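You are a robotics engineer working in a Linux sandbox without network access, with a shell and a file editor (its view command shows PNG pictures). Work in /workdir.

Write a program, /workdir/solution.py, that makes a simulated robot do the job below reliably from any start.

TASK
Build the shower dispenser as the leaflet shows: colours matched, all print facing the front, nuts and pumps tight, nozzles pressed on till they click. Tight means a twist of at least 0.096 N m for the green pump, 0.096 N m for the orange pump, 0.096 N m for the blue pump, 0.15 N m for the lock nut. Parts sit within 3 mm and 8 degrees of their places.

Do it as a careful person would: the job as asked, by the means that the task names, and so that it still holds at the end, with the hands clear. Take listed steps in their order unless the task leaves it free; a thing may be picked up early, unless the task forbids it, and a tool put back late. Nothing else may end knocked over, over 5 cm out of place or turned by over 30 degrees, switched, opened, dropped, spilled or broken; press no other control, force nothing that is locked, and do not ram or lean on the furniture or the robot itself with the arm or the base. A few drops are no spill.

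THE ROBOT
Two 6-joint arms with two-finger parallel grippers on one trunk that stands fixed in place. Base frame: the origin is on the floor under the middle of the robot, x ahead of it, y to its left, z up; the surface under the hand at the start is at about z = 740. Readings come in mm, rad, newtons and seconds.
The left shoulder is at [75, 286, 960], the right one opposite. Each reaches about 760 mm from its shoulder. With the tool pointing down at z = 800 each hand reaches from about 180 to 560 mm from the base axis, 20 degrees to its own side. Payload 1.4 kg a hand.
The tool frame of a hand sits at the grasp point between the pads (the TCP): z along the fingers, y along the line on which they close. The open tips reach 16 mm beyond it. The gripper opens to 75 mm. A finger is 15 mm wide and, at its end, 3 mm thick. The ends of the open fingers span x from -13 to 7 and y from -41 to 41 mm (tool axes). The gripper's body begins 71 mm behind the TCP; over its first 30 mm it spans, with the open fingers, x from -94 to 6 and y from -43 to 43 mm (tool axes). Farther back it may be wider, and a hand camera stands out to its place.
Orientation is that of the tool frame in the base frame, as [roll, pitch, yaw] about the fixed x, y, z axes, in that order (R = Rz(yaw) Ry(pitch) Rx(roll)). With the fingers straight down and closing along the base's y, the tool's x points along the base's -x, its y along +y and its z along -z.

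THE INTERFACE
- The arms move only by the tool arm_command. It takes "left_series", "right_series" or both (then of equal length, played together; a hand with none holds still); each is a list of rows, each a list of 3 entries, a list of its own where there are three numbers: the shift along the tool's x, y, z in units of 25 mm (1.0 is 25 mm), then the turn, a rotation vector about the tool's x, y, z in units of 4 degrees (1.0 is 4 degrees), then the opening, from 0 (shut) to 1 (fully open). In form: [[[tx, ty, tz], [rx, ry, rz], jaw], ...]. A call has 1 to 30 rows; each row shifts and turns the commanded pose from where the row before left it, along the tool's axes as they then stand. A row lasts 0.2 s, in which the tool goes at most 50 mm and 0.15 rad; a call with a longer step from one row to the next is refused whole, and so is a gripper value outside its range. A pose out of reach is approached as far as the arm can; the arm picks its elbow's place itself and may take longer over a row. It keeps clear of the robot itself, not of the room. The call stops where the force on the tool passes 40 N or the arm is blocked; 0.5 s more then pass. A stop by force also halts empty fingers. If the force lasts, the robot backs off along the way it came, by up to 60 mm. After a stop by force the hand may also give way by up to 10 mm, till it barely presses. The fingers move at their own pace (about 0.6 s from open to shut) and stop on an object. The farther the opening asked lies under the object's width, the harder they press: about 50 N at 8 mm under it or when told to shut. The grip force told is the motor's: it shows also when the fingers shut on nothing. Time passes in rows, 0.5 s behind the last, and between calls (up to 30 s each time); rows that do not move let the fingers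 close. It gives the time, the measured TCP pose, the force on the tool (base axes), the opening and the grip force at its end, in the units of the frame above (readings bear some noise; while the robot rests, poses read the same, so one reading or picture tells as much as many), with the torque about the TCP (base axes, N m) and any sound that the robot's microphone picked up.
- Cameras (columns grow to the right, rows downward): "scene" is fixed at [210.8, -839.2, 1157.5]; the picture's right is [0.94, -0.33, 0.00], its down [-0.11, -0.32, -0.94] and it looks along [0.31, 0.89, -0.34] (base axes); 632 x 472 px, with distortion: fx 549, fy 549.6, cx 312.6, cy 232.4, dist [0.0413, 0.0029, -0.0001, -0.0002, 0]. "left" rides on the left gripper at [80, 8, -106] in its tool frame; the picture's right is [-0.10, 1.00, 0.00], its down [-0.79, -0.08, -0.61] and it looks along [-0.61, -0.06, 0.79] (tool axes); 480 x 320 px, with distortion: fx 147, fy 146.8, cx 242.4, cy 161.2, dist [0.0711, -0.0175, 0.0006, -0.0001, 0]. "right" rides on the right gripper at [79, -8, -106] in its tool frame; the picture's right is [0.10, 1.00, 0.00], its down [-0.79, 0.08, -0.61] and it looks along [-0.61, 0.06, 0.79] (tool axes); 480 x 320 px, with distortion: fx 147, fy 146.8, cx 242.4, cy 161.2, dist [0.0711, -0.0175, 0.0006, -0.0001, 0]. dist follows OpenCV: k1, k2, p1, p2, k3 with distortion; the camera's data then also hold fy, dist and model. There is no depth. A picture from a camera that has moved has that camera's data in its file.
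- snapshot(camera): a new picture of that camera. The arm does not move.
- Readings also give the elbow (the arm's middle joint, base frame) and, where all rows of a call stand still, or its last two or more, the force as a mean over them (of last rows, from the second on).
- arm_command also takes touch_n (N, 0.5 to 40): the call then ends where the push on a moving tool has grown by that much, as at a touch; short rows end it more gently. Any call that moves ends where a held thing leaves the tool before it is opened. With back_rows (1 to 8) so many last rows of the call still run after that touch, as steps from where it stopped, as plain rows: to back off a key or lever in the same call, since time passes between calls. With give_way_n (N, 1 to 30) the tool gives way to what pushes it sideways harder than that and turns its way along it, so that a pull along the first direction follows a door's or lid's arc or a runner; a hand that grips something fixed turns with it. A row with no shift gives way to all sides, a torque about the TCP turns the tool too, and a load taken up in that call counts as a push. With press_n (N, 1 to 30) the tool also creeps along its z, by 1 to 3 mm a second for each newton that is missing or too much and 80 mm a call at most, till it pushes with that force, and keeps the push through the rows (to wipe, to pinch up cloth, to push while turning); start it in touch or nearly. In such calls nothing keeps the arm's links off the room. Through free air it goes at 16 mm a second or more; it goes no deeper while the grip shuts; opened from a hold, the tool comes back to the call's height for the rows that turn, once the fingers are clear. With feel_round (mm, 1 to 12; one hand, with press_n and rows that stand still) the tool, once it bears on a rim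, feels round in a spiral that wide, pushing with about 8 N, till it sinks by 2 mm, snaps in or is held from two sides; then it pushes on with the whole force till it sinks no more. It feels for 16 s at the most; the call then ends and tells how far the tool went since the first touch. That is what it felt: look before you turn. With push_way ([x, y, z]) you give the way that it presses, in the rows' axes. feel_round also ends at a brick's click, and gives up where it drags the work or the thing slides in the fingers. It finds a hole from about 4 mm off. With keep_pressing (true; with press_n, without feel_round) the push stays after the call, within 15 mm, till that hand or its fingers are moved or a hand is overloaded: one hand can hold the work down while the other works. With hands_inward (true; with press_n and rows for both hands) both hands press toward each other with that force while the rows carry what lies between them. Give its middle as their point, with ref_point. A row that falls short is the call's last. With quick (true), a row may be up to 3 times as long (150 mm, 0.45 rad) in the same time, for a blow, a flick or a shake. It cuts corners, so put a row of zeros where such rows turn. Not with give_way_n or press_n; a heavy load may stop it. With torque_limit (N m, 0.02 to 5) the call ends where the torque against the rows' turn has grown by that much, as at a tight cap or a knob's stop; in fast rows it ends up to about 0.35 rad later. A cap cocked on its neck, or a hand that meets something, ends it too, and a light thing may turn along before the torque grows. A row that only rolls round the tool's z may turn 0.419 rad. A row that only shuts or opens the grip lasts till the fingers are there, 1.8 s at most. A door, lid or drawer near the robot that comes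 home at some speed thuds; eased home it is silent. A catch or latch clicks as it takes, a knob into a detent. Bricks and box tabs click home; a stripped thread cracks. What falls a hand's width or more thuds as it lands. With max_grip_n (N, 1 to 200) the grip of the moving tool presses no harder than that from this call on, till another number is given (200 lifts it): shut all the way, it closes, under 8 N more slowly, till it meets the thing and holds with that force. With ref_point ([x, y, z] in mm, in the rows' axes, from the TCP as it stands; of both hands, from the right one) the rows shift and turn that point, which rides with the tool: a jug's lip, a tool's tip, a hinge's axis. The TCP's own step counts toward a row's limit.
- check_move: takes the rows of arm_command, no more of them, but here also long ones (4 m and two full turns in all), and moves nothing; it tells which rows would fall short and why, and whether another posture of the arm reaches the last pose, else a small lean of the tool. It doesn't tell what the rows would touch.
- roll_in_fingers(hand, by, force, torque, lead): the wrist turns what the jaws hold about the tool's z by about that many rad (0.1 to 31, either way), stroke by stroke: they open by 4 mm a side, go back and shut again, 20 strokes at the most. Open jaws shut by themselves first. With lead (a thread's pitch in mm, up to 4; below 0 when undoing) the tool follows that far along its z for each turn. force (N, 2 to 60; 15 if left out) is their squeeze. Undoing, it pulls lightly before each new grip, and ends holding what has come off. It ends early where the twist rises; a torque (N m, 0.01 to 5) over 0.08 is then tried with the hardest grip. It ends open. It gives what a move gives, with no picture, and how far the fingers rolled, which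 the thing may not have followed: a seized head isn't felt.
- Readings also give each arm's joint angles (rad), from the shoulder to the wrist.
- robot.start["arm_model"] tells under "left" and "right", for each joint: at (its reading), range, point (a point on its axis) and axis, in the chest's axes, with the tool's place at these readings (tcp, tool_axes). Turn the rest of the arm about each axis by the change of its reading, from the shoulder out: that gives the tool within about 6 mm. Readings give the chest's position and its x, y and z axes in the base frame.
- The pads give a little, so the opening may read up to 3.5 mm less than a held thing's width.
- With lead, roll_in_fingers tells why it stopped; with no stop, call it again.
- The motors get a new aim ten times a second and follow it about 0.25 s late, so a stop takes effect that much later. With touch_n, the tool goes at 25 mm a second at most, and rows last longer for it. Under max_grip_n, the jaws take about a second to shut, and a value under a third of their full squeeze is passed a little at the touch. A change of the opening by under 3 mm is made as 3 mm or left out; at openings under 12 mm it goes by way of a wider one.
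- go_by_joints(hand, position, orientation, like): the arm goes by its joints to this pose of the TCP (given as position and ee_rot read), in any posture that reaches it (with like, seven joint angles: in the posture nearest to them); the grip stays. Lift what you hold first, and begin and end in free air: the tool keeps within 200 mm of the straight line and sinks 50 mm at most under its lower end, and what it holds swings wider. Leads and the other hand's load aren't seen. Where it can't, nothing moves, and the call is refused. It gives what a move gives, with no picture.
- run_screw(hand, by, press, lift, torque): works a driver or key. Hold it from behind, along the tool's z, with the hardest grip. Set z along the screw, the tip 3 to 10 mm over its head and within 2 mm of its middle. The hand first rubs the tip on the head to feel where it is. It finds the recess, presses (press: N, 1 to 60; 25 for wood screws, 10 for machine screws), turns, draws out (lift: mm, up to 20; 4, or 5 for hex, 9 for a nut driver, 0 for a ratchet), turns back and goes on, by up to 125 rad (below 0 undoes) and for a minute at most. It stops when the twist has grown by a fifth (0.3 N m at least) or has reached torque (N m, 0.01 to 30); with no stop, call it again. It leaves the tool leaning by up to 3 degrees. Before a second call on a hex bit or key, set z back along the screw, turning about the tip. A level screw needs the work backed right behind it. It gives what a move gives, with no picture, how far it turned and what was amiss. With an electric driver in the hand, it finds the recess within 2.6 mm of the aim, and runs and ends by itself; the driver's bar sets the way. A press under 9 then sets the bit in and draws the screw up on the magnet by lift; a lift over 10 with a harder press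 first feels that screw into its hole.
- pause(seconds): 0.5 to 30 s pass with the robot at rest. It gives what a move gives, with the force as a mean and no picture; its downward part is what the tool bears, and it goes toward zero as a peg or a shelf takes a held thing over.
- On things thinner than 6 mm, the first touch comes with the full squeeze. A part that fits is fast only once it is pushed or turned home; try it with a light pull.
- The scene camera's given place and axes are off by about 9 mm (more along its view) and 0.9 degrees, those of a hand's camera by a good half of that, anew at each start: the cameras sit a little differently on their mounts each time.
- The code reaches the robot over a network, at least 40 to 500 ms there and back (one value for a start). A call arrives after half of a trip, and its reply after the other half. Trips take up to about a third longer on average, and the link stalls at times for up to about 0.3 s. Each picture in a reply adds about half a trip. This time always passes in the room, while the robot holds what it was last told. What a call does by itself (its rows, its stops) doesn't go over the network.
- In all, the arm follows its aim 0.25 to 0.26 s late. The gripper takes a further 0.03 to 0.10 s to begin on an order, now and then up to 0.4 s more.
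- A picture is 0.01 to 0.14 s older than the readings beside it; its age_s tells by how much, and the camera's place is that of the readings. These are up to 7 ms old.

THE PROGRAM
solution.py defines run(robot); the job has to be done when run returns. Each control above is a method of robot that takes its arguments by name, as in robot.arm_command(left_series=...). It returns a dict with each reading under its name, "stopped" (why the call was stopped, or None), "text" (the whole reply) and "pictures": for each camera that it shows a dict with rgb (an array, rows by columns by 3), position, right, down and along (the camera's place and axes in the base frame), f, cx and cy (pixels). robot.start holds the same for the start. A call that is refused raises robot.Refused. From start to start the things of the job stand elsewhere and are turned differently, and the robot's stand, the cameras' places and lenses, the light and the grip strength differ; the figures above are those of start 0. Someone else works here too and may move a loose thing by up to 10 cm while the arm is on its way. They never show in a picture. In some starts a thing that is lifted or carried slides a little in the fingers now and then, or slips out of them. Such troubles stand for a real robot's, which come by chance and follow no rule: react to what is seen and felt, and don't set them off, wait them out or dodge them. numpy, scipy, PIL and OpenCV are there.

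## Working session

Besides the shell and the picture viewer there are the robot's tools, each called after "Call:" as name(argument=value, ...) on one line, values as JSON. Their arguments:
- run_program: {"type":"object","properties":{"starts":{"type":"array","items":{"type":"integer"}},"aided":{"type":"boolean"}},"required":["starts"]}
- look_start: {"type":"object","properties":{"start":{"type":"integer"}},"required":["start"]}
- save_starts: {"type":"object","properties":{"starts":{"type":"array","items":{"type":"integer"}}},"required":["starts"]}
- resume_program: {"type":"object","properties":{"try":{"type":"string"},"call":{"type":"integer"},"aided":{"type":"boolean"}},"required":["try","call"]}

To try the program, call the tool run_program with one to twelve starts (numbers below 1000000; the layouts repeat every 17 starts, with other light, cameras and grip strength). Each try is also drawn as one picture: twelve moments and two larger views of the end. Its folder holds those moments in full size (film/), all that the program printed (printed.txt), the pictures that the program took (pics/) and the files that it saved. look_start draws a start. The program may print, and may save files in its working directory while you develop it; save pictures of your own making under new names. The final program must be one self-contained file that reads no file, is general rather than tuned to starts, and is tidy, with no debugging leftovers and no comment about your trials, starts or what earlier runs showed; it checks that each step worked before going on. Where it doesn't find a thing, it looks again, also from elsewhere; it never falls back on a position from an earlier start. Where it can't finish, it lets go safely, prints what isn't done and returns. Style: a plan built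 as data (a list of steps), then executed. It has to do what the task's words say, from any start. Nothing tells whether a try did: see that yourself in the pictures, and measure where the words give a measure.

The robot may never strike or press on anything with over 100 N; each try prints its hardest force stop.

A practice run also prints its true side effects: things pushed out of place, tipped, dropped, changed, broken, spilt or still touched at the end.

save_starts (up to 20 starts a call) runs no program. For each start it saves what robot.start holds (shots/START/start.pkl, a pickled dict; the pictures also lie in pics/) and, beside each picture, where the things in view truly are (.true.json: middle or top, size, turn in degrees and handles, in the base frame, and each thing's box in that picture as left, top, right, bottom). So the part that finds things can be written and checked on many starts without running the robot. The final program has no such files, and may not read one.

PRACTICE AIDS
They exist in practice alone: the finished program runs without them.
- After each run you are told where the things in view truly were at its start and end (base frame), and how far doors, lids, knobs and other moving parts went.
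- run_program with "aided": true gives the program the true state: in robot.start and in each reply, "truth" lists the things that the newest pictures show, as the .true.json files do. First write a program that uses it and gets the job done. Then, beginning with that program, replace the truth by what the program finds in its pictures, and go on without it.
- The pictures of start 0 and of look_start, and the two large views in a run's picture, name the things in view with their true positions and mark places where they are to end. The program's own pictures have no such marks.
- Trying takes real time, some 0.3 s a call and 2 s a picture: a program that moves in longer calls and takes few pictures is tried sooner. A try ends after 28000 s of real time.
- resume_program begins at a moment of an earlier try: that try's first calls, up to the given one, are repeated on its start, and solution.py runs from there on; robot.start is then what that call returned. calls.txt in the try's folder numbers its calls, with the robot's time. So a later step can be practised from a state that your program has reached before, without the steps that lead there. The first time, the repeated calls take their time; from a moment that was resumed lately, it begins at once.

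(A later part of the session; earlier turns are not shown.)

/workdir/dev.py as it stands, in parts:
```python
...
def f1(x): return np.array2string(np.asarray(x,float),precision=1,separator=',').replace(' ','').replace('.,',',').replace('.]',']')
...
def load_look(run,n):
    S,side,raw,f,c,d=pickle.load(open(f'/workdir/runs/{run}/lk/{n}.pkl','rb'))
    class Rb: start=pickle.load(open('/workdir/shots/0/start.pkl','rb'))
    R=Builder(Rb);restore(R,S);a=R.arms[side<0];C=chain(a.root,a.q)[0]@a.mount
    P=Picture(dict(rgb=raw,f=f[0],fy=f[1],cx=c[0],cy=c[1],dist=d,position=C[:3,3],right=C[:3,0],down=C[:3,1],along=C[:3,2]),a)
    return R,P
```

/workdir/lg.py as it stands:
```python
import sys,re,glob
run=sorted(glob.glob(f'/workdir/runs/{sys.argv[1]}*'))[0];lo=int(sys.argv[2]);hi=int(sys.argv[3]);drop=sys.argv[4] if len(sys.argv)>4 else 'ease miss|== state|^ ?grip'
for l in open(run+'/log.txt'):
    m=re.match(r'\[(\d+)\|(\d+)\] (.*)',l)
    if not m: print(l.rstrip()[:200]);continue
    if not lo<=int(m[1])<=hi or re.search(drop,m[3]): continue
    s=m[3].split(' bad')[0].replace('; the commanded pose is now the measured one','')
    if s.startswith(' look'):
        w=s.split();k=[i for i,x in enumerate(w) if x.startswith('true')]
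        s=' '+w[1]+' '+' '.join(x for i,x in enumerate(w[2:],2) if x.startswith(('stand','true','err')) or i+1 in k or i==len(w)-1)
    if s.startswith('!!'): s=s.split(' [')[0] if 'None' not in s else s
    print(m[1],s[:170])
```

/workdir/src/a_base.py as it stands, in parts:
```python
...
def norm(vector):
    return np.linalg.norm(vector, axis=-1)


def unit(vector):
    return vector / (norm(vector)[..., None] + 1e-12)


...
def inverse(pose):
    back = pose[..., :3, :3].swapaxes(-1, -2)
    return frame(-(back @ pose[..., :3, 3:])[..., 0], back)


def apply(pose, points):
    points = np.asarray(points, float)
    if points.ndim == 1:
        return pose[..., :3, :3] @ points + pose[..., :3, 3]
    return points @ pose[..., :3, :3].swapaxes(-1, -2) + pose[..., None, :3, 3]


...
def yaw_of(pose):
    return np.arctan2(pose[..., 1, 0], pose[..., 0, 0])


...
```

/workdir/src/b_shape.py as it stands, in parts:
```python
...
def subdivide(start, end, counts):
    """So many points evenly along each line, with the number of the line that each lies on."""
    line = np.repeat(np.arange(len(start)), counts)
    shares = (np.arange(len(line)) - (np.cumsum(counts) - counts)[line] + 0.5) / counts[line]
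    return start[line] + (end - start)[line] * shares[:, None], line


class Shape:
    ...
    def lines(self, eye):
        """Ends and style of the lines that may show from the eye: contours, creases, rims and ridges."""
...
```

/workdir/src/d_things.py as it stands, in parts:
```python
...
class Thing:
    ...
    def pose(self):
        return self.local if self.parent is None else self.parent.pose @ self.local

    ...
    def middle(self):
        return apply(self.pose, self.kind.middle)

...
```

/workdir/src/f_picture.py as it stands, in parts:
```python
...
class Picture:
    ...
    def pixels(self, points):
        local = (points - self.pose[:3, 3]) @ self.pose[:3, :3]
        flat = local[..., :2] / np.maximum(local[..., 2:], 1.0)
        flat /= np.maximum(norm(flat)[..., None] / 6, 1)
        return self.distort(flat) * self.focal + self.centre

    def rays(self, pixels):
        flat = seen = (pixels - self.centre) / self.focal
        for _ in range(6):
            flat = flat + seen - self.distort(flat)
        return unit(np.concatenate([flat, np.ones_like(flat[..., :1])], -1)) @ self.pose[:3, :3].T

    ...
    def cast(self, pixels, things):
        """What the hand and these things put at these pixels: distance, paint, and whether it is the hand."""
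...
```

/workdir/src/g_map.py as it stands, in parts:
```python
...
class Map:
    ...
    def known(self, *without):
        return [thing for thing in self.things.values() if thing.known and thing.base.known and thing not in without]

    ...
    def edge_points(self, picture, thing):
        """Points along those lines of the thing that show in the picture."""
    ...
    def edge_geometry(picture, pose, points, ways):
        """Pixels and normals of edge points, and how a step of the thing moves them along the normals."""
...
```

```bash
cd /workdir; cat src/k_find.py src/m_slide.py; cat dev.py
```

```text
# ---------------------------------------------------------------- finding things

# Place of the tool, heading, pitch and roll, for the left arm; the right arm's are mirrored.
SURVEY = [((275, 330, 975), 0, -8, 0), ((340, 390, 965), 15, 0, 75), ((420, 310, 975), 5, 18, 0),
          ((345, 250, 960), -5, 0, -75), ((405, 70, 975), -25, 18, 0), ((290, 90, 980), -15, -8, 0),
          ((350, 140, 960), -25, 0, 65)]
SECOND_SURVEY = [((380, 60, 960), -30, 5, -60), ((470, 200, 965), -10, 25, 70), ((330, 440, 965), 20, 0, -70),
                 ((450, 430, 975), 25, 25, 0), ((300, 220, 950), -15, -15, 40)]
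LOOKOUTS = (240, -140, 820, -25, -15, -100), (600, 520, 1000, 25, 50, 100)      # the same, least and most
SEARCH_SPOTS = [(0, 0, 140)] * 5 + [(-90, 0, 240), (0, 120, 240), (90, 0, 240), (0, -120, 240)]     # x, y and radius
MOVED = np.array([2, 2, 0.2, 0.005, 0.005, 0.04])


class Finder(Rig):
    """Looks for the things, at the start and whenever one is not where it was."""

    def views(self, arm, views):
        mirror = np.array([1, arm.side, 1])
        return [arm.joints_for(aimed(place * mirror, heading * arm.side, pitch, roll * arm.side))
                for place, heading, pitch, roll in views]

    def survey(self):
        """Looks at the table from many sides with both hands, and finds all things."""
        for arm in self.arms:
            self.drive(arm, [arm.resting])
        pictures, things, fits = [], self.things, defaultdict(list)
        flasks = [things[f"{colour} flask"] for colour in COLOURS]
        for views in (SURVEY, SECOND_SURVEY):
            for arm in self.arms:
                for q in self.views(arm, views):
                    with contextlib.suppress(Trouble):
                        self.travel(arm, q)
                    self.look(arm)
                    pictures.append(self.picture)
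                    for thing in (things["stand"], things["bar"], *flasks):
                        if not thing.known:
                            self.map.find(thing, [self.picture], least=0.42, usual=True)
                        elif self.fits[thing] is not None:
                            fits[thing].append(self.fits[thing])
            for thing in fits:
                if np.mean(fits[thing]) < 0.3:
                    self.map.lose(thing)
            fits.clear()
            for usual, thing in itertools.product((True, False), [things["leaflet"], things["rack"], *flasks, things["holder"], *things.values()]):
                if not thing.known and thing.kind.marks:
                    self.map.find(thing, pictures, least=0.16 if thing is things["holder"] else 0.25, usual=usual)
            if things["bar"].known:
                self.map.put(things["cradle"], shifted(things["bar"].pose, -10 * Z), RESTING / 10)
            if all(thing.known for thing in things.values()):
                break
        places = np.array([thing.middle[:2] for thing in self.map.known()]).reshape(-1, 2)
        self.area = np.array([places.min(0, initial=300), places.max(0, initial=0)])

    def postures(self):
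        """For each arm, many postures to look from."""
        found = {}
        for arm in self.arms:
            x, y, z, heading, pitch, roll = self.map.random.uniform(*LOOKOUTS, (12000, 6)).T
            outward = np.arctan2(y * arm.side - arm.root[1], x - arm.root[0]) / DEG
            q = arm.joints_for(aimed(np.c_[x, y * arm.side, z], outward + heading, pitch, roll))
            found[arm] = q[leeway(q) > 0.15]
        return found

    def lookouts(self, arm, target, normal, earlier):
        """Cost, arm, posture and eye of the best free views of a point: near, against its normal, and new."""
        q = self.postures[arm]
        tools, cameras = arm.tool_at(q), arm.camera_at(q)
        x, y, z = apply(inverse(cameras), target).T
        to_eye = cameras[:, :3, 3] - target
        facing = np.ones(len(q)) if normal is None else unit(to_eye) @ normal
        costs = norm(to_eye) / 100 + 2 * (1 - facing) + 0.3 * norm(q - arm.q) + (arm is not self.busy)
        for picture in earlier:
            costs += 3 * np.exp((unit(to_eye) @ unit(picture.pose[:3, 3] - target) - 1) / 0.15)
        good = (np.abs(x) < 0.9 * z) & (np.abs(y + 0.45 * z) < 0.3 * z) & (facing > 0.45) & (norm(to_eye) > 120)
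        if not all(thing.known for thing in self.things.values() if thing.kind.grasps):
            good &= np.minimum(tools[:, 2, 3], cameras[:, 2, 3]) > TABLE + 165
        best = np.flatnonzero(good)[np.argsort(costs[good])][:250]
        best = best[self.space().arm_room(arm, q[best], self.skin(arm)) >= 16][:60]
        return [(costs[k], arm, q[k], cameras[k, :3, 3]) for k in best]

    def go_to_view(self, points, normal=None, earlier=()):
        """Takes an empty hand to where its camera shows these points; says whether there is such a place."""
        choices = [choice for arm in self.arms if not self.held(arm) for choice in self.lookouts(arm, points.mean(0), normal, earlier)]
        choices = (choice for choice in sorted(choices, key=lambda choice: choice[0]) if self.map.in_sight(choice[3], points).mean() > 0.7)
        for _, arm, q, _ in itertools.islice(choices, 3):
            with contextlib.suppress(Trouble):
                self.travel(arm, q)
                return True
        return False

    def inspect(self, thing):
        """Looks at those sides of a thing that may bear its sign, until it is sure which one does."""
        sign = thing.kind.sign
        for pose in (thing.pose @ sign.twins)[thing.votes[0] - thing.votes <= SURE]:
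            if not thing.sure and self.go_to_view(apply(pose, sign.inner[::3]), pose[:3, :3] @ sign.normal):
                self.is_there(self.busy, thing)

    def search(self, thing, pictures=(), likely=()):
        """Finds a thing anew: round its last place first, then farther and farther from it."""
        pictures, last = list(pictures), thing.middle
        if pictures and self.map.find(thing, pictures, least=0.42, radius=120):
            return
        self.map.lose(thing)
        space = self.space()
        for x, y, radius in SEARCH_SPOTS:
            spot = last + [x, y, 0]
            spot[2] = max(space.maps[2][space.cells(spot)], TABLE) + 10
            if self.go_to_view(spot[None], earlier=pictures):
                self.look(self.busy)
                pictures.append(self.picture)
                if len(pictures) > 2 and self.map.find(thing, pictures, least=0.28, radius=radius, likely=likely):
                    return
        for arm in self.arms:
            if not self.held(arm):
                for q in self.views(arm, SURVEY):
                    self.travel(arm, q)
                    self.look(arm)
                    pictures.append(self.picture)
                if self.map.find(thing, pictures[-len(SURVEY):], least=0.25):
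                    return
        raise Trouble(f"the {thing.name} was not found")

    def is_there(self, arm, thing):
        """Looks whether a loose thing still is about where it was, and finds it anew if not."""
        self.map.loosen(thing, MOVED)
        if self.look(arm, thing):
            return True
        self.map.loosen(thing, LOOSE * [1, 1, 0.2, 0.3, 0.3, 1])
        if self.map.take_in(self.picture, thing)[thing]:
            return True
        self.search(thing, [self.picture])
        return False


# ---------------------------------------------------------------- sliding the stand
# A place of the stand is x, y and yaw.

FOOT = np.array([120.0, 44.0])
FACING, NEAREST, FARTHEST = -90 * DEG, 398.0, 512.0
SLIDING_FORCE = 3.5     # N, while the hand bears part of the stand's weight
FIXTURES = ("leaflet", "rack", "holder", "cradle", "bar")


def pose_at(places):
    return frame(places * [1, 1, 0] + TABLE * Z, about(Z, places[..., 2]))


def footprint(thing):
    """Points round the thing as seen from above."""
    corners = apply(thing.pose, thing.kind.corners)[:, :2]
    corners = corners[ConvexHull(corners).vertices]
    ends = np.roll(corners, 1, 0)
    return subdivide(corners, ends, np.ceil(norm(ends - corners) / 12).astype(int))[0]


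def gaps(places, points):
    """How far each point lies from the stand's foot at each place."""
    x, y = np.moveaxis(np.float32(points - places[..., None, :2]), -1, 0)
    cos, sin = np.float32(np.cos(places[..., 2:])), np.float32(np.sin(places[..., 2:]))
    return np.hypot(np.maximum(np.abs(cos * x + sin * y) - FOOT[0], 0), np.maximum(np.abs(cos * y - sin * x) - FOOT[1], 0))


def site_cost(places):
    """How poorly the hands can work on the stand there: it must face them, neither too near nor too far."""
    x, y, skew = places[..., 0], places[..., 1], np.abs(wrap(places[..., 2] - FACING))
    fit = (skew < 18 * DEG) & (x > NEAREST + 60 * skew) & (x < FARTHEST)
    return np.where(fit, ((x - NEAREST) / 70) ** 2 + np.abs(y) / 400 + 2 * skew, np.inf)


class SlidePlan:
    """The cheapest way of the stand to a good site: shift, spin, shift; and the loose things in that way."""

    def __init__(self, stand, fixed, loose):
        self.fixed, self.prints = len(fixed), [footprint(thing) for thing in fixed + loose]
        start = np.r_[stand.pose[:2, 3], yaw_of(stand.pose)]
        self.at_start = self.sweep(start, start, 1)
        spots = grid(np.arange(NEAREST + 14, 600, 14), np.arange(-210, 211, 14), [0.0])
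        best, self.corners, self.in_way = site_cost(start), np.array([start]), []
        for spin in (wrap(FACING - start[2]) + np.array([0, 2, -2]) * np.pi):
            if abs(spin) > 1.4 * np.pi:
                continue
            sites, pivots = spots + Z * (start[2] + spin), np.vstack([start, spots + Z * start[2]])
            at_site = self.sweep(sites, sites, 1) - 13
            usable = np.isfinite(site_cost(sites) + self.crowding(at_site, np.inf))
            sites, at_site = sites[usable], at_site[usable]
            turning = np.minimum(self.sweep(start, pivots, 10), self.sweep(pivots, pivots + Z * spin, 2 + int(abs(spin) * 10)))
            effort = 1.2 + abs(spin) / 3 + norm(pivots - start) / 300 + np.maximum(pivots[:, 0] - 470, 0) / 100
            for k in np.argsort(effort + self.crowding(turning, self.at_start))[:25]:
                turned = pivots[k] + Z * spin
                clear = np.minimum(np.minimum(turning[k], self.sweep(turned, sites, 10)), at_site)
                costs = effort[k] + norm(sites - turned) / 300 + site_cost(sites) + self.crowding(clear, self.at_start)
                if costs.min(initial=np.inf) < best:
                    best, self.corners = costs.min(), np.array([start, pivots[k], turned, sites[costs.argmin()]])
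                    self.in_way = [thing for thing, gap in zip(loose, clear[costs.argmin(), self.fixed:]) if gap < 14]
        if not np.isfinite(best):
            raise Trouble("there is no room to slide the stand to a good site")

    def sweep(self, start, end, count):
        """The least gap to each thing along straight ways."""
        places = np.linspace(*np.broadcast_arrays(start, end), count)
        return np.stack([gaps(places, points).min((0, -1)) for points in self.prints], -1)

    def crowding(self, clear, at_start):
        """Each loose thing in the way costs a carry; a fixed one bars it."""
        barred = (clear < np.minimum(7, at_start - 1))[..., :self.fixed].any(-1)
        cost = 2 * np.exp(-clear[..., :self.fixed] / 9).sum(-1)
        return np.where(barred, np.inf, cost + np.exp(-np.maximum(clear[..., self.fixed:] - 14, 0) / 4).sum(-1))

    def places(self):
        """Places along the way, one for each row."""
        counts = (norm(np.diff(self.corners, axis=0) * [1, 1, 140]) / 11).round().astype(int)
        return np.vstack([self.corners[0], subdivide(self.corners[:-1], self.corners[1:], counts)[0], self.corners[-1]])


class Slider(Hands):
    """Slides the stand, which is too heavy to lift, to where the hands can work on it."""

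    def slide_stand(self, step):
        stand = self.things[step.part]
        for _ in range(14):
            loose = [thing for thing in self.map.known(stand) if thing.name.endswith(("flask", "nut", "nozzle"))]
            plan = SlidePlan(stand, [thing for thing in self.map.known() if thing.name in FIXTURES], loose)
            if plan.in_way:
                self.put_aside(plan.in_way[0], lambda spots: gaps(plan.places(), spots).min(0) > 65)
            elif len(plan.corners) > 1:
                self.slide_along(stand, plan.places())
            else:
                return
        raise Trouble("the stand did not get to its site")

    def longest_hold(self, stand, poses):
        """The arm and grasp that take the stand farthest along these poses, and how far."""
        space, choices = self.space(stand), []
        for arm, grasp in itertools.product(self.arms, stand.kind.grasps):
            tools = poses @ grasp.pose
            costs = strain(arm, tools, HOVER)
            count = np.argmin(np.r_[np.isfinite(costs), False])
            room = space.arm_room(arm, arm.joints_for(tools[:count]), hand_skin(arm.side, 30))
            count = np.argmin(np.r_[room >= 6, False])
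            if count > 1:
                choices.append((count + 8 * (count == len(poses)) - 3 * grasp.cost - 2 * costs[:count].mean(), arm, grasp, count))
        if not choices:
            raise Trouble("no grasp can slide the stand")
        return max(choices, key=lambda choice: choice[0])[1:]

    def slide_along(self, stand, places):
        """Grips the wall between two pockets and slides the stand as far along these places as that grip allows."""
        arm, grasp, count = self.longest_hold(stand, pose_at(places))
        if not self.close_on(stand, arm, grasp):
            return
        poses = pose_at(places[:count])
        tools = poses @ inverse(poses[0]) @ arm.pose
        corners = apply(poses, grid([-1, 1], [-1, 1], [0]) * [*FOOT, 0])
        forces = unit(np.diff(corners, axis=0)) * SLIDING_FORCE / 4
        torques = np.cross(corners[1:] - apply(tools[1:], PAD)[:, None], forces) * Z / 1000
        self.ease(arm, arm.pose)
        self.drag_along(arm, arm.joints_for(tools[1:]), np.concatenate([forces, torques], -1).sum(1))
        self.let_go(arm, stand, pose_at(np.r_[stand.pose[:2, 3], yaw_of(stand.pose)]), RESTING * [0.3, 0.3, 1, 1, 1, 0.3])
        self.is_there(arm, stand)
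# dev wrapper: logging, truth comparison, state for resuming
from devv import *
import traceback
def f1(x): return np.array2string(np.asarray(x,float),precision=1,separator=',').replace(' ','').replace('.,',',').replace('.]',']')
class Spy:
    def __init__(s,r): s.r=r;s.start=r.start;s.Refused=r.Refused;s.n=0;s.t=0;s.truth=None;s.last=None;s.log=open('log.txt','w',buffering=1);s.npic=0
    def say(s,*a): print(f'[{s.n}|{s.t:.0f}]',*a,file=s.log)
    def __getattr__(s,k):
        def f(**a):
            r=getattr(s.r,k)(**a);s.n+=1;s.t=r.get('t',s.t)
            if k=='snapshot': s.truth=r.get('truth');s.npic+=1
            else:
                s.last=r
                odd=[l for l in r['text'].split('\n') if not l.startswith(('left','right','t:','chest'))]
                if odd or r['stopped']: s.say('!!',k,r['stopped'],odd)
            return r
        return f
def short(t): return t.name[0]+t.name.split()[-1][:3] if ' ' in t.name else t.name
def pname(p): return None if p is None else p.name
def state(R):
    M=R.map
    return dict(n=R.robot.n,spread=M.spread.astype(np.float32),area=getattr(R,'area',None),arms=[{k:getattr(a,k) for k in('errors','aim','droop','jaw','last_look','tint','q','opening','mount','root','swing')} for a in M.arms],
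      things={n:(t.local,pname(t.parent),t.known,t.votes) for n,t in M.things.items()},extra={k:v for k,v in vars(R).items() if k in('done','clicked','astray')},busy=R.arms.index(R.busy))
def restore(R,S):
    M=R.map;M.spread=S['spread'].astype(float);R.area=S['area'];nodes={**M.things,**{a.name:a for a in M.arms},None:None}
    for a,d in zip(M.arms,S['arms']): vars(a).update(d)
    for n,(l,p,k,pl) in S['things'].items(): t=M.things[n];t.local,t.parent,t.known,t.votes=l,nodes[p],k,(pl if np.shape(pl)==t.votes.shape else t.votes)
    vars(R).update(S.get('extra',{}));R.busy=R.arms[S.get('busy',0)]
def save(R,tag=''):
    os.makedirs('st',exist_ok=True);pickle.dump(state(R),open(f'st/{R.robot.n}.pkl','wb'));R.robot.say('== state',R.robot.n,tag)
def resumed(cls,robot,run,n,st):
    first=pickle.load(open(f'/workdir/shots/{st}/start.pkl','rb'));spy=Spy(robot);spy.start=first;spy.n=n
    R=cls(spy);restore(R,pickle.load(open(f'/workdir/runs/{run}/st/{n}.pkl','rb')));return R
def rel_truth(R,t):
    """estimate minus truth, relative to the stand (stand axes)"""
    T=truth_poses(R.robot.truth or[]);st=R.things['stand']
    if 'stand' not in T or t is st: return ''
    c=[x for x in R.robot.truth if x['name'].replace('lock ','')==('nut' if 'nut' in t.name else t.name)]
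    if not c: return ''
    pts=apply(t.pose,t.kind.corners);mid=(pts.min(0)+pts.max(0))/2 if tilt_of(t.pose)>.5 else t.middle
    x=min(c,key=lambda x:norm(x['centre']-mid));tr=apply(inverse(T['stand']),x['centre'])
    return f"true{f1(tr)}y{wrap(x['yaw']*DEG-yaw_of(T['stand']))/DEG:.0f}t{x['tilt']:.0f} err{f1(apply(inverse(st.pose),mid)-tr)}"
def traced(cls):
    class D(cls):
        def look(s,arm,*w):
            ti=s.map.take_in;got={}
            def take_in(*a): got.update(ti(*a));return got
            s.map.take_in=take_in
            try: r=super().look(arm,*w)
            finally: del s.map.take_in
            os.makedirs('lk',exist_ok=True);P=s.picture
            pickle.dump(s.robot.truth,open(f'lk/{s.robot.n}.tru','wb'));pickle.dump((state(s),P.arm.side,P.raw,P.focal,P.centre,P.dist),open(f'lk/{s.robot.n}.pkl','wb'))
            s.robot.say(' look',arm.name[0],*[f"{short(t)}:{-1 if got[t] is None else got[t]:.2f}".replace('0.','.')+(' '+rel_truth(s,t) if t is w[-1] or t.parent is arm else '') for t in w if got[t] is not None or t is w[-1]],'bad',*[short(t) for t,v in got.items() if v==0 and t not in w]);return r
        def ease(s,arm,pose,*a,**k):
            super().ease(arm,pose,*a,**k);m=step_between(pose,arm.pose);s.robot.say(' ease miss',f1(m[:3]),f1(m[3:]/DEG),'lag',f1((arm.aim-arm.q)*1000))
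        def grip(s,arm,*a,**k):
            super().grip(arm,*a,**k);s.robot.say(' grip',f1(a),'->',arm.opening,s.robot.last[arm.name+'_finger_force'])
        def take(s,t,arm,g):
            T=t.pose@g.pose;s.robot.say('take',t.name,arm.name,f1(t.pose[:3,3]),'head',round(yaw_of(T@frame(rotation=DOWN))/DEG),'pitch',round(np.arccos(-T[2,2])/DEG),'w',g.width);return super().take(t,arm,g)
        def set_down(s,t,p):
            s.robot.say('set_down',t.name,f1(p[:3,3]),round(yaw_of(p)/DEG),round(tilt_of(p)/DEG));return super().set_down(t,p)
        def insert(s,t,*a,**k):
            s.robot.say('insert',t.name);return super().insert(t,*a,**k)
        def search(s,t,*a,**k):
            s.robot.say('search',t.name,f1(t.middle));save(s,'search');r=super().search(t,*a,**k);s.robot.say(' found',f1(t.middle),'tilt',round(tilt_of(t.pose)/DEG),'yaw',round(wrap(yaw_of(t.pose)-yaw_of(s.things['stand'].pose))/DEG),f1(t.votes),rel_truth(s,t));return r
        def inspect(s,t):
            s.robot.say('inspect',t.name,f1(t.votes));super().inspect(t);s.robot.say(' inspected',f1(t.votes))
        def slide_along(s,t,p):
            s.robot.say('slide',f1(p[0]*[1,1,1/DEG]),'->',f1(p[-1]*[1,1,1/DEG]));super().slide_along(t,p);T=truth_poses(s.robot.truth or[]).get('stand')
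            s.robot.say(' slid est',f1(t.pose[:2,3]),round(yaw_of(t.pose)/DEG),'true',*(() if T is None else (f1(T[:3,3]),round(yaw_of(T)/DEG))));save(s,'slid')
        def longest_hold(s,t,p):
            r=super().longest_hold(t,p);s.robot.say(' hold',r[0].name,r[2],'of',len(p),'to',f1(p[r[2]-1][:2,3]),round(yaw_of(p[r[2]-1])/DEG));return r
        def winding(s,*a):
            r=super().winding(*a);s.robot.say(' winding',r.arm.name,*r[1:]);return r
        def stroke(s,ax,th,w,b,arc):
            r=super().stroke(ax,th,w,b,arc);a=w.arm;m=apply(inverse(ax),apply(a.pose,PAD));s.robot.say(f' stroke {arc:.0f} twist {r:.3f} lag {STIFFNESS[5]*(a.q-a.aim)[5]:.2f} tq {a.wrench[5]:.2f} open {a.opening} pad',f1(m));return r
        def scrub(s,arm,pose,*a):
            super().scrub(arm,pose,*a);m=step_between(pose,arm.pose);s.robot.say(' scrub',a,'miss',f1(m[:3]),f1(m[3:]/DEG))
        def survey(s):
            super().survey();s.robot.say('unknown',[n for n,t in s.things.items() if not t.known]);save(s,'survey')
    for name in {st.action for stage in PLAN for st in stage}:
        def f(s,step,name=name):
            s.robot.say('STEP',step.part)
            try: getattr(cls,name)(s,step)
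            except Trouble as e:
                s.robot.say('TROUBLE',step.part,e,[f'{x.name}' for x in traceback.extract_tb(e.__traceback__)][1:]);save(s,'trouble')
                s.troubles=getattr(s,'troubles',0)+1
                if s.troubles>=MAXT[0]: raise KeyboardInterrupt
                raise
            s.done=getattr(s,'done',[])+[step.part];save(s,'done '+step.part)
        setattr(D,name,f)
    return D
MAXT=[4]
def full(robot,resume=None,maxt=4,stages=None):
    MAXT[0]=maxt
    R=resumed(traced(Builder),robot,*resume) if resume else traced(Builder)(Spy(robot))
    try:
        if not resume: R.survey()
        done=getattr(R,'done',[])
        left=R.carry_out([[s for s in stage if s.part not in done] for stage in PLAN[:stages]]);R.withdraw();print('left',len(left))
    except KeyboardInterrupt: print('gave up')
    except Exception: traceback.print_exc(file=R.robot.log);print('crash')
    R.robot.say('END cpu',time.process_time(),'pics',R.robot.npic)
def load_look(run,n):
    S,side,raw,f,c,d=pickle.load(open(f'/workdir/runs/{run}/lk/{n}.pkl','rb'))
    class Rb: start=pickle.load(open('/workdir/shots/0/start.pkl','rb'))
    R=Builder(Rb);restore(R,S);a=R.arms[side<0];C=chain(a.root,a.q)[0]@a.mount
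    P=Picture(dict(rgb=raw,f=f[0],fy=f[1],cx=c[0],cy=c[1],dist=d,position=C[:3,3],right=C[:3,0],down=C[:3,1],along=C[:3,2]),a)
    return R,P
```

```bash
cd /workdir; for d in runs/022_*; do echo == $d; grep -E "TROUBLE|left the tool|found|== state.*done" $d/log.txt | cut -c1-150 | sed 's/== state [0-9]* //' | tr '\n' ';' | cut -c1-1500; echo; done; grep -l "left the tool" runs/0*/log.txt | wc -l; ls runs | wc -l
```

```text
== runs/022_start0
[67|136] done stand;[109|212] done green flask;[129|249] done orange flask;[151|292] done blue flask;[216|409] TROUBLE green nameplate the green nameplate did not go in ['set_in', 'bring', 'insert', 'insert'];[244|454] done green nameplate;[278|512] done orange nameplate;[312|568] done blue nameplate;[333|606] done bar;[379|736] done first nut;[417|845] done second nut;[457|932] done green pump;[500|1018] done orange pump;[544|1108] done blue pump;[578|1170] TROUBLE green nozzle the right arm was stopped: stopped in row 4 (right hand): the arm was blocked; the commanded pose is now the measured ;[594|1193] TROUBLE green nozzle the right arm was stopped: stopped in row 4 (right hand): the arm was blocked; the commanded pose is now the measured ;[630|1280] TROUBLE green nozzle the stand was not found ['click_on', 'bring', 'approach', 'check_work', 'search', 'search'];

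== runs/022_start1
[33|56] done stand;[50|108] done green flask;[68|140] done orange flask;[88|175] done blue flask;[113|223] done green nameplate;[138|273] done orange nameplate;[154|304] done blue nameplate;[179|355] TROUBLE bar the bar did not go all the way down ['set_in', 'push_home'];[193|383] TROUBLE bar the bar did not go all the way down ['set_in', 'push_home'];[207|403] done bar;[249|531] done first nut;[288|644] done second nut;[339|751] !! arm_command stopped in row 19 (right hand): the held thing left the tool; the commanded pose is now the measured one ['stopped in row 19 ;[339|751] TROUBLE green pump the right arm was stopped: stopped in row 19 (right hand): the held thing left the tool; the commanded pose is now the me;[350|774] done green pump;[388|860] done orange pump;[453|992] done blue pump;[495|1072] done green nozzle;[521|1120] done orange nozzle;[544|1155] done blue nozzle;

== runs/022_start13
[41|100] !! arm_command stopped in row 18 (left hand): the held thing left the tool; the commanded pose is now the measured one ['stopped in row 18 (l;[41|100] TROUBLE stand the left arm was stopped: stopped in row 18 (left hand): the held thing left the tool; the commanded pose is now the measured o;[46|114]  found [451.8,-17.5,740] 0 ;[56|132] done stand;[77|168] done green flask;[94|196] done orange flask;[113|227] done blue flask;[149|284] done green nameplate;[151|288]  found [299.1,256.6,744] 0 true[-288.8,-158,18]y-1t0 err[-0.8,1.8,-0.5];[224|421] TROUBLE orange nameplate the orange nameplate did not go in ['set_in', 'bring', 'insert', 'insert'];[282|524] TROUBLE orange nameplate the orange nameplate did not go in ['set_in', 'bring', 'insert', 'insert'];[371|690] TROUBLE blue nameplate the blue nameplate did not go in ['set_in', 'bring', 'insert', 'insert'];

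== runs/022_start15
[33|55] done stand;[33|55] TROUBLE green flask no grasp takes the green flask to its place ['set_in', 'bring', 'fetch'];[33|55] TROUBLE green flask no grasp takes the green flask to its place ['set_in', 'bring', 'fetch'];[33|55] TROUBLE orange flask no grasp takes the orange flask to its place ['set_in', 'bring', 'fetch'];[33|55] TROUBLE orange flask no grasp takes the orange flask to its place ['set_in', 'bring', 'fetch'];

== runs/022_start16
[43|94] done stand;[60|127] done green flask;[83|172] done orange flask;[90|186] !! arm_command stopped in row 6 (left hand): the held thing left the tool; the commanded pose is now the measured one ['heard: thud', 'stoppe;[90|186] TROUBLE blue flask the left arm was stopped: stopped in row 6 (left hand): the held thing left the tool; the commanded pose is now the measur;[95|191] TROUBLE blue flask the blue flask is not seen in the fingers ['set_in', 'bring', 'approach', 'check_hold'];[99|194] TROUBLE blue flask the blue flask is not seen in the fingers ['set_in', 'bring', 'approach', 'check_hold'];[103|198] TROUBLE blue flask the blue flask is not seen in the fingers ['set_in', 'bring', 'approach', 'check_hold'];

== runs/022_start8
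[70|154] done stand;[104|214] done green flask;[127|250] done orange flask;[146|285] done blue flask;[162|316] !! arm_command stopped in row 8 (left hand): the held thing left the tool; the commanded pose is now the measured one ['stopped in row 8 (le;[162|316] TROUBLE green nameplate the left arm was stopped: stopped in row 8 (left hand): the held thing left the tool; the commanded pose is now the ;[167|320] TROUBLE green nameplate the green nameplate is not seen in the fingers ['set_in', 'bring', 'approach', 'check_hold'];[197|351] TROUBLE green nameplate the green nameplate is not seen in the fingers ['set_in', 'bring', 'insert', 'insert', 'line_up', 'check_hold'];[205|359] TROUBLE green nameplate the green nameplate is not seen in the fingers ['set_in', 'bring', 'insert', 'insert', 'line_up', 'check_hold'];

5
52
```

```bash
cd /workdir; python3 lg.py 024_start273 40 226 | cut -c1-170 | head -120
```

```text
41  r gfla:.82 true[74.1,123.7,95]y83t1 err[2.4,0.2,9.1]
43  r stand:.69 gfla:.67 true[-61.6,9.2,95]y1t2 err[0.1,-0.7,8.8]
43 insert green flask
45  r stand:.66 gfla:.00 true[-62.1,7.2,87]y1t1 err[-0.1,0.1,8.4]
47  r stand:.73 gfla:.00 true[-61.9,12.3,93]y0t2 err[-1,-2,5]
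49  r stand:.63 gfla:.52 true[-60.9,12.1,91]y0t2 err[-0.1,-0.4,7.1]
51  r stand:.62 gfla:.51 true[-60.6,13.1,91]y0t2 err[-0.4,-1.1,7.5]
53  scrub (1.0, 0.5) miss [4.9,1.5,14.9] [0.6,-1.9,0]
54  scrub (2.0, 0.5) miss [6.3,2.5,14.7] [0.7,-2.2,0]
56  r stand:.70 gfla:.00 true[-61.6,5.1,93]y1t2 err[0.9,-0,7.2]
58  r stand:.71 gfla:.80 true[-62.1,7.2,88]y1t2 err[-2.2,-0.7,7.2]
60  r stand:.68 gfla:.84 true[-61.4,6,88]y1t1 err[-2.3,-1.3,7.1]
62  r stand:.69 gfla:.00 true[-60.9,8,89]y1t1 err[-2.5,-1.2,6]
65  scrub (1.5, 3) miss [-3.8,0.4,7.7] [0.2,0.5,0.1]
66  scrub (3, 6) miss [-4.1,0.5,7.2] [0.1,0.4,0.3]
67  scrub (3, 10) miss [-5.4,1.1,6.3] [0.3,1,0.4]
68 TROUBLE green flask the green flask did not go all the way down ['set_in', 'push_home']
68 STEP green flask
70  r stand:.72 gfla:.00 true[-58.2,14.5,103]y1t1 err[-4.2,-5.5,3.9]
70 insert green flask
72  r stand:.67 gfla:.00 true[-62.6,13.5,91]y0t5 err[1.6,-0,7.4]
74  r stand:.67 gfla:.00 true[-64,11.8,91]y0t5 err[2.6,0.6,7]
76  r stand:.68 gfla:.00 true[-47.3,33.4,94]y0t11 err[-15.9,-21.8,13.9]
78  r stand:.68 gfla:.00 true[-48,34.7,93]y0t11 err[-15.3,-21.5,14.4]
80  scrub (1.0, 0.5) miss [9.4,-1,28.8] [0.4,-3.9,0.3]
81  scrub (2.0, 0.5) miss [9.9,-1.4,28.7] [0.5,-4.1,0.2]
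83  r stand:.57 gfla:.81 true[-48.3,33.7,93]y2t10 err[-4.2,-8.4,20.6]
85  r stand:.75 gfla:.71 true[-54.8,28.1,92]y2t3 err[-1.6,-8.4,19.7]
87  r stand:.72 gfla:.56 true[-60.4,26.4,92]y0t3 err[-2,-9,19.2]
89  r stand:.71 gfla:.58 true[-61.4,26.6,92]y0t4 err[-1.6,-9.2,20.2]
91  scrub (1.0, 0.5) miss [8.2,2.3,30] [1.1,-3.7,0.5]
92  scrub (2.0, 0.5) miss [10,0.9,29.3] [0.7,-4.2,0.2]
94  r stand:.73 gfla:.00 true[-60.7,29.6,92]y0t5 err[0.1,-6.9,20.1]
94 TROUBLE green flask the green flask has swung in the fingers ['set_in', 'bring', 'insert', 'insert', 'line_up', 'correct']
95 set_down green flask [345,-274.1,740] 0 0
97  r gfla:.73 true[69.2,-78.1,69]y73t20 err[15,-14.3,31.8]
102  r gfla:.00 true[3.9,-95.8,23]y81t90 err[82.5,1.2,42.8]
102 search green flask [345,-274.1,805]
102  found [332.1,-287.1,763] tilt 90 yaw 81 [0,0,0,0] true[3.9,-95.8,23]y81t90 err[91.1,-15.8,0.9]
102 STEP orange flask
102 take orange flask right [237.9,92.9,740.2] head 95 pitch 25 w 22.9
104  r ofla:.78 true[-294.1,-109.1,65]y95t0 err[-2.1,3.5,0.4]
108  r ofla:.76 true[-293.2,-109.3,108]y95t0 err[-0.6,4.5,1]
110  r stand:.69 ofla:-1.00 true[-1,4.4,105]y1t0 err[0,1.7,0.2]
110 insert orange flask
112  r stand:.71 ofla:-1.00 true[1,8,96]y1t0 err[0.5,0.3,0.6]
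114  r stand:.71 ofla:-1.00 true[0.7,7,96]y1t0 err[-0.1,0.5,0]
120  r stand:.70 ofla:-1.00 true[-0,8.2,71]y1t0 err[0,-0.2,-0.4]
120 TROUBLE orange flask the orange flask is not seen in its place ['set_in', 'leave_seated', 'check_seated']
120 STEP orange flask
120 take orange flask right [423.6,-164.5,745.4] head 30 pitch 25 w 22.9
122  r ofla:-1.00 true[-0,8.2,71]y1t0 err[0,-0.2,-0.4]
122 search orange flask [423.3,-165,810.3]
124  r 
126  r 
126  found [422.4,-164.7,812.4] tilt 1 yaw 6 [0,0,0,0] true[-0,8.2,71]y1t0 err[-0.6,-1.3,1.8]
126 inspect orange flask [0,0,0,0]
128  r ofla:.50 true[-0,8.2,71]y1t0 err[-0.8,-1.1,1.8]
130  r ofla:-1.00 true[-0,8.2,71]y1t0 err[-0.8,-1.1,1.8]
130 search orange flask [422.5,-164.4,812.5]
132  r 
134  r 
134  found [424.5,-164.4,811.1] tilt 0 yaw 0 [1,-1,0,0] true[-0,8.2,71]y1t0 err[-0.2,0.9,0.5]
134  inspected [1,-1,0,0]
134 take orange flask right [424.5,-164.2,746.1] head -30 pitch 15 w 22.9
136  r ofla:.70 true[-0,8.2,71]y1t0 err[-0.1,0.9,0.3]
140  r ofla:.60 true[1.5,5.8,113]y1t0 err[0.2,1.9,0.4]
142  r stand:.80 ofla:.61 true[0.7,7,109]y0t1 err[0.6,2,-1.2]
142 insert orange flask
144  r stand:.80 ofla:.54 true[0.5,6.1,97]y0t1 err[0.7,1.9,-0.5]
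146  r stand:.79 ofla:.55 true[-0.5,6.3,96]y0t0 err[1.1,2.6,-0.1]
152  r stand:.78 ofla:.70 true[-0.2,7.3,71]y0t0 err[0.6,1.3,-0]
152 STEP blue flask
152 inspect blue flask [0.8,-2,-1.4,0]
154  r bfla:.79 true[-137.4,147.6,65]y-94t0 err[-0.2,1.3,-0]
154  inspected [1.8,-2,-1.4,0]
154 take blue flask right [525.6,3.8,740.1] head -5 pitch 35 w 22.9
156  r bfla:.91 true[-137.4,147.6,65]y-94t0 err[0.6,2.3,0]
161  r bfla:.68 true[-136.4,147.4,112]y-95t0 err[2.3,4.7,-1.3]
163  r stand:.73 bfla:.73 true[68.6,6.6,108]y0t1 err[-3.4,0.9,-0.3]
163 insert blue flask
165  r stand:.71 bfla:.72 true[65.5,6.3,96]y0t1 err[-2.3,0.8,-0]
167  r stand:.73 bfla:.69 true[65.5,6.3,98]y0t1 err[-3.2,1,-0.1]
173  r stand:.72 bfla:.72 true[62.8,8,71]y1t0 err[-1.5,0.1,0.5]
173 STEP green flask
173 inspect green flask [0,0,0,0]
175  r gfla:.00 true[3.9,-95.8,23]y81t90 err[91.5,-16.4,0.7]
175 search green flask [332.4,-287,763]
177  r 
179  r 
179  found [325.1,-192.6,762.9] tilt 90 yaw 80 [2,0,0,0] true[3.9,-95.8,23]y81t90 err[-0.4,2.5,0.7]
179  inspected [2,0,0,0]
179 take green flask right [330.5,-257.4,762.9] head 95 pitch 30 w 22.9
181  r gfla:.79 true[3.9,-95.8,23]y81t90 err[-0,1.4,0.5]
185  r gfla:.78 true[4.7,-97,66]y82t91 err[0.7,1.6,-0.3]
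187  r stand:.81 gfla:.85 true[-60.6,4.8,108]y0t1 err[0.2,3.6,0.5]
187 insert green flask
189  r stand:.78 gfla:.84 true[-60.9,3.8,97]y0t1 err[-0.2,4.3,0.1]
191  r stand:.79 gfla:.83 true[-62.8,4.3,97]y1t0 err[0.2,4.2,0.2]
193  scrub (1.0, 0.5) miss [3.8,2,7.6] [0.8,-1.3,-0.1]
194  scrub (2.0, 0.5) miss [3.7,3.1,7.5] [0.9,-1.3,-0.1]
196  r stand:.80 gfla:.85 true[-60.9,3.8,98]y0t0 err[-0.4,4.1,0.8]
198  r stand:.81 gfla:.85 true[-60.6,4.8,97]y0t0 err[-0.2,4.5,-0]
200  r stand:.80 gfla:.83 true[-61.8,4.1,97]y0t0 err[-0.3,4.8,0.5]
206  r stand:.80 bfla:.73 true[62.8,8,71]y1t0 err[-0.2,-0.3,0.6]
206 take green nameplate left [348.9,54.2,743.9] head 0 pitch 45 w 49.2
209  l gnam:.97 true[-229.7,-11.8,18]y-14t0 err[-1.8,0.9,-0.4]
213  l gnam:.90 true[-231.6,-11.3,60]y-14t1 err[-2.7,-0.2,1.2]
215  l gnam:.67 true[-73,-32.3,143]y-77t18 err[-1.4,1,0.7]
215 DROP green nameplate [367.4,-102.3,883.6] tilt 16
216 !! arm_command None ['heard: thud']
216 search green nameplate [367.4,-102.3,883.6]
218  l 
221  r 
223  r 
223  found [367.1,-197.3,746.3] tilt 83 yaw -176 [0,-0.4,-0.4,0] true[19.2,-55.3,5]y4t103 err[-1.5,0.2,1.7]
223 inspect green nameplate [0,-0.4,-0.4,0]
225  r gnam:.87 true[19.2,-55.3,5]y4t103 err[0.5,-0.1,1.7]
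```

```bash
cd /workdir; cat lk.py; python3 lg.py 024_start273 33 42 | cut -c1-170; python3 lk.py 024_start273 "[35,41,43,110,189,200]" 2
```

```text
from dev import *
run=sys.argv[1];run=sorted(glob.glob(f'runs/{run}*'))[0][5:];ns=eval(sys.argv[2]);sc=float(sys.argv[3]) if len(sys.argv)>3 else 1;crop=eval(sys.argv[4]) if len(sys.argv)>4 else (80,0,400,240)
ims=[]
for n in ns:
    R,P=load_look(run,n);ims.append(overlay(R.map,P,sc=2,crop=crop,hand=False))
mont(ims,max(1,int(1400/(ims[0].shape[1]*sc))),sc,labels=ns)
33  r 
33 unknown []
33 STEP green flask
33 inspect green flask [0,0,0,-1.7]
35  r gfla:.81 true[75.8,122.3,65]y83t0 err[0.7,0.9,0.4]
35  inspected [1,0,0,-1.7]
35 take green flask right [554.7,-209.2,740.1] head 52 pitch 25 w 22.9
37  r gfla:.70 true[75.8,122.3,65]y83t0 err[0.2,1,0.3]
41  r gfla:.82 true[74.1,123.7,95]y83t1 err[2.4,0.2,9.1]
```

View /workdir/v/m.png

```text
read_image /workdir/v/m.png failed: ret.returncode=1, ret.stderr=b'convert: the picture is 1280x5760 pixels; each side may be at most 4096\n'
```

```bash
cd /workdir; python3 lk.py 024_start273 "[37,41,43,110,189,200]" 1
```

```text
(no output)
```

View /workdir/v/m.png

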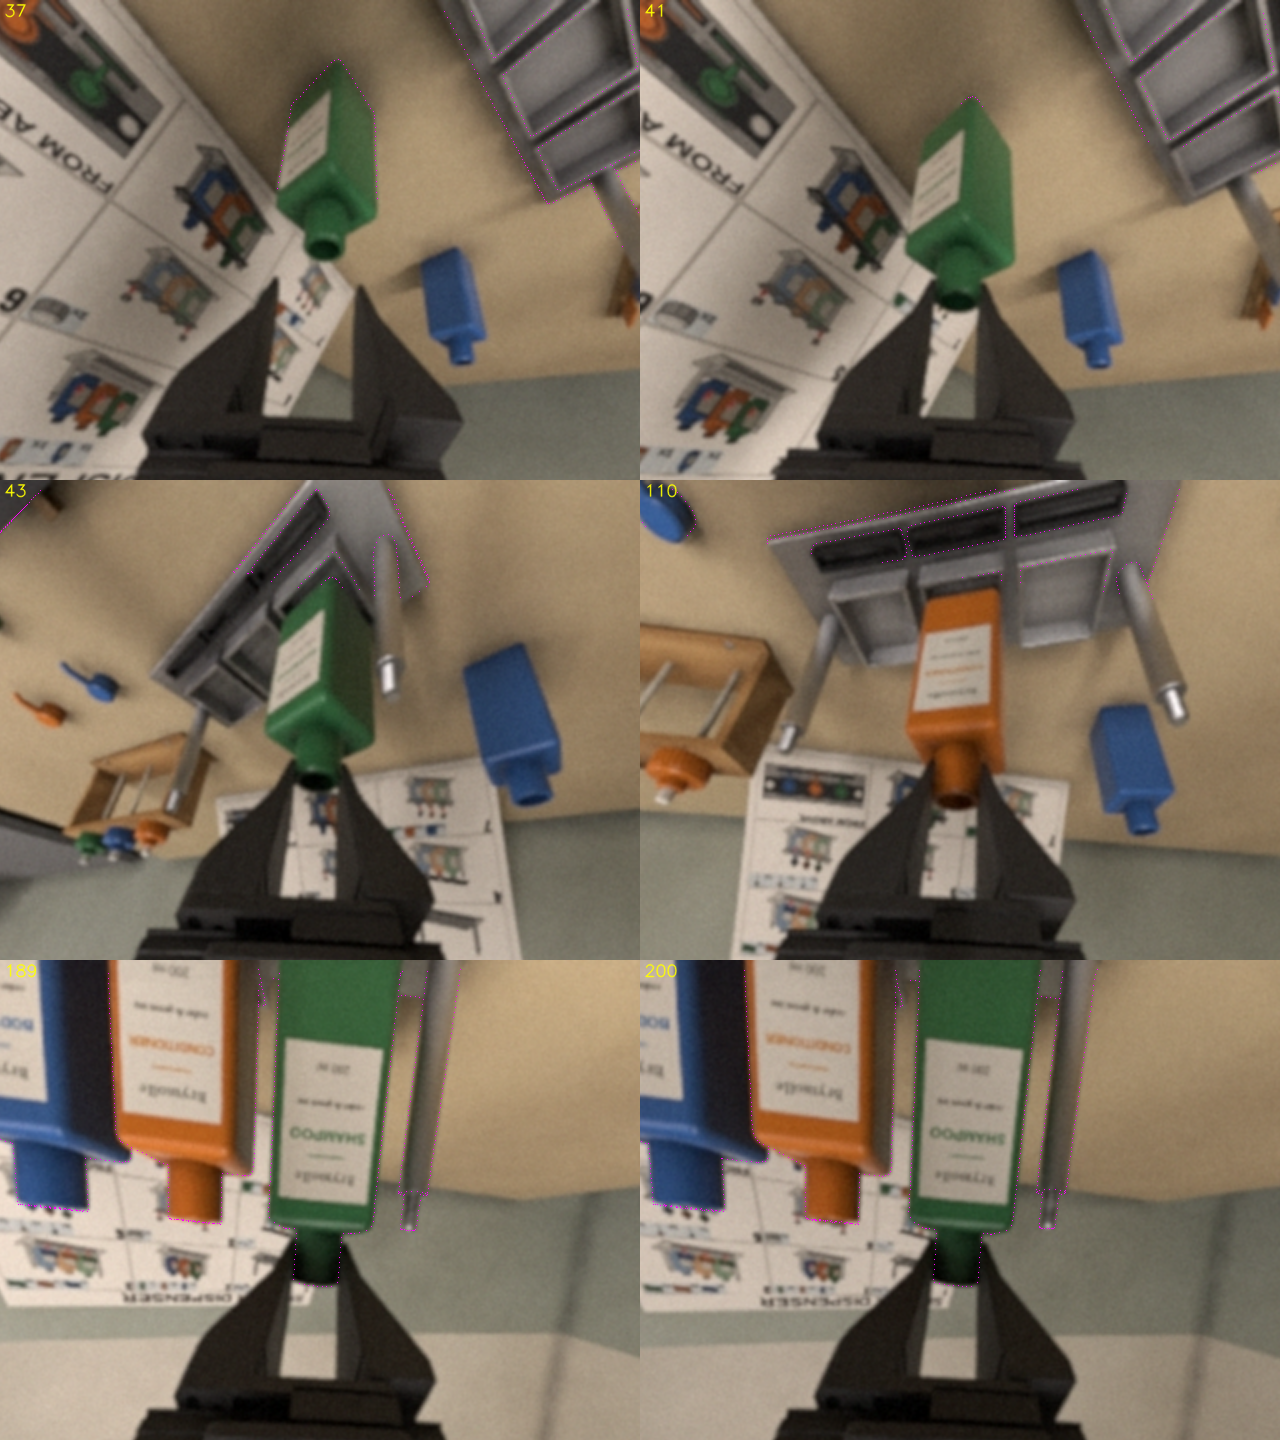

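```bash
cd /workdir; cat > t9.py <<'E'
from dev import *
for n,name in((41,'green flask'),(43,'green flask'),(110,'orange flask'),(120,'orange flask')):
    R,P=load_look('024_start273',n);t=R.things[name];M=R.map
    print(n,len(M.edge_points(P,t).points),f1(P.pose[:3,3]))
    px=P.pixels(t.middle[None]);rays=P.rays(px)
    for o in M.known():
        d=o.kind.cast(apply(inverse(o.pose),P.pose[:3,3]),rays@o.pose[:3,:3])[0]
        if np.isfinite(d[0]): print('  ',o.name,d,f1(o.middle),yaw_of(o.pose)/DEG)
print([ (x['name'],x['centre'],x['yaw']) for x in pickle.load(open('runs/024_start273/lk/41.tru','rb')) if 'leaf' in x['name']])
E
python3 t9.py; python3 lg.py 024_start273 0 33 | cut -c1-170 | head -30
```

```text
41 9 [480.5,-309.9,977.6]
   green flask [139.55] [555.4,-208.9,843.9] 7.002914658803613
43 9 [298.7,-41.3,976.5]
   green flask [140.04] [408.7,-104.1,843.4] -75.48163779001456
110 0 [296.1,-167,975.5]
   orange flask [146.36] [420.9,-164.5,844.9] -75.14976976475951
120 2 [298.1,-165.8,984.5]
   orange flask [173.63] [423.3,-164.7,810.4] -75.47201830136179
[]
6  l 
8  l 
10  l 
12  l 
14  l 
16  l 
18  l 
21  r 
23  r 
25  r 
27  r 
29  r 
31  r 
33  r 
33 unknown []
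33 STEP green flask
33 inspect green flask [0,0,0,-1.7]
```

```bash
cd /workdir; cat > t9.py <<'E'
from dev import *
R,P=load_look('024_start273',110);t=R.things['orange flask'];M=R.map
pose,eye=t.pose,P.pose[:3,3]
start,end,styles=t.kind.lines(apply(inverse(pose),eye))
points,line=subdivide(start,end,np.ones(len(start),int)*2);ways=unit(end-start)[line]
pixels,normals,_=M.edge_geometry(P,pose,points,ways)
probes=pixels+normals*np.array([0,-.7,.7,-2.5,2.5])[:,None,None]
depth,paint,hand=P.cast(probes,M.known())
print(len(points),(depth[0]>norm(apply(pose,points)-eye)-.8).sum(),(hand[1:3]==hand[3:]).all(0).sum(),(paint[1]!=paint[2]).sum())
print(np.c_[depth[0],norm(apply(pose,points)-eye),paint[1],paint[2]][:20].round(1))
print(t.local.round(4),np.linalg.det(t.local[:3,:3]),np.linalg.det(P.pose[:3,:3]))
E
python3 t9.py
```

```text
128 0 128 0
[[  0.2 219.4   3.    3. ]
 [  0.1 185.1   3.    3. ]
 [  0.3 232.9   3.    3. ]
 [  0.5 222.8   3.    3. ]
 [  0.5 223.4   3.    3. ]
 [  0.5 222.3   3.    3. ]
 [  0.6 222.1   3.    3. ]
 [  0.8 219.5   3.    3. ]
 [  0.1 150.    3.    3. ]
 [  0.1 149.3   3.    3. ]
 [  0.3 203.1   3.    3. ]
 [  0.1 165.5   3.    3. ]
 [  0.1 172.2   3.    3. ]
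 [  0.1 175.5   3.    3. ]
 [  1.  219.    3.    3. ]
 [  1.  218.9   3.    3. ]
 [  1.  218.5   3.    3. ]
 [  1.  217.3   3.    3. ]
 [  0.5 222.3   3.    3. ]
 [  0.5 221.9   3.    3. ]]
[[ -0.24  -0.88  -0.41  47.8 ]
 [ -0.96   0.26  -0.    -0.16]
 [  0.11   0.4   -0.91 115.19]
 [  0.     0.     0.     1.  ]] 0.9999999999999981 0.9999999999999987
```

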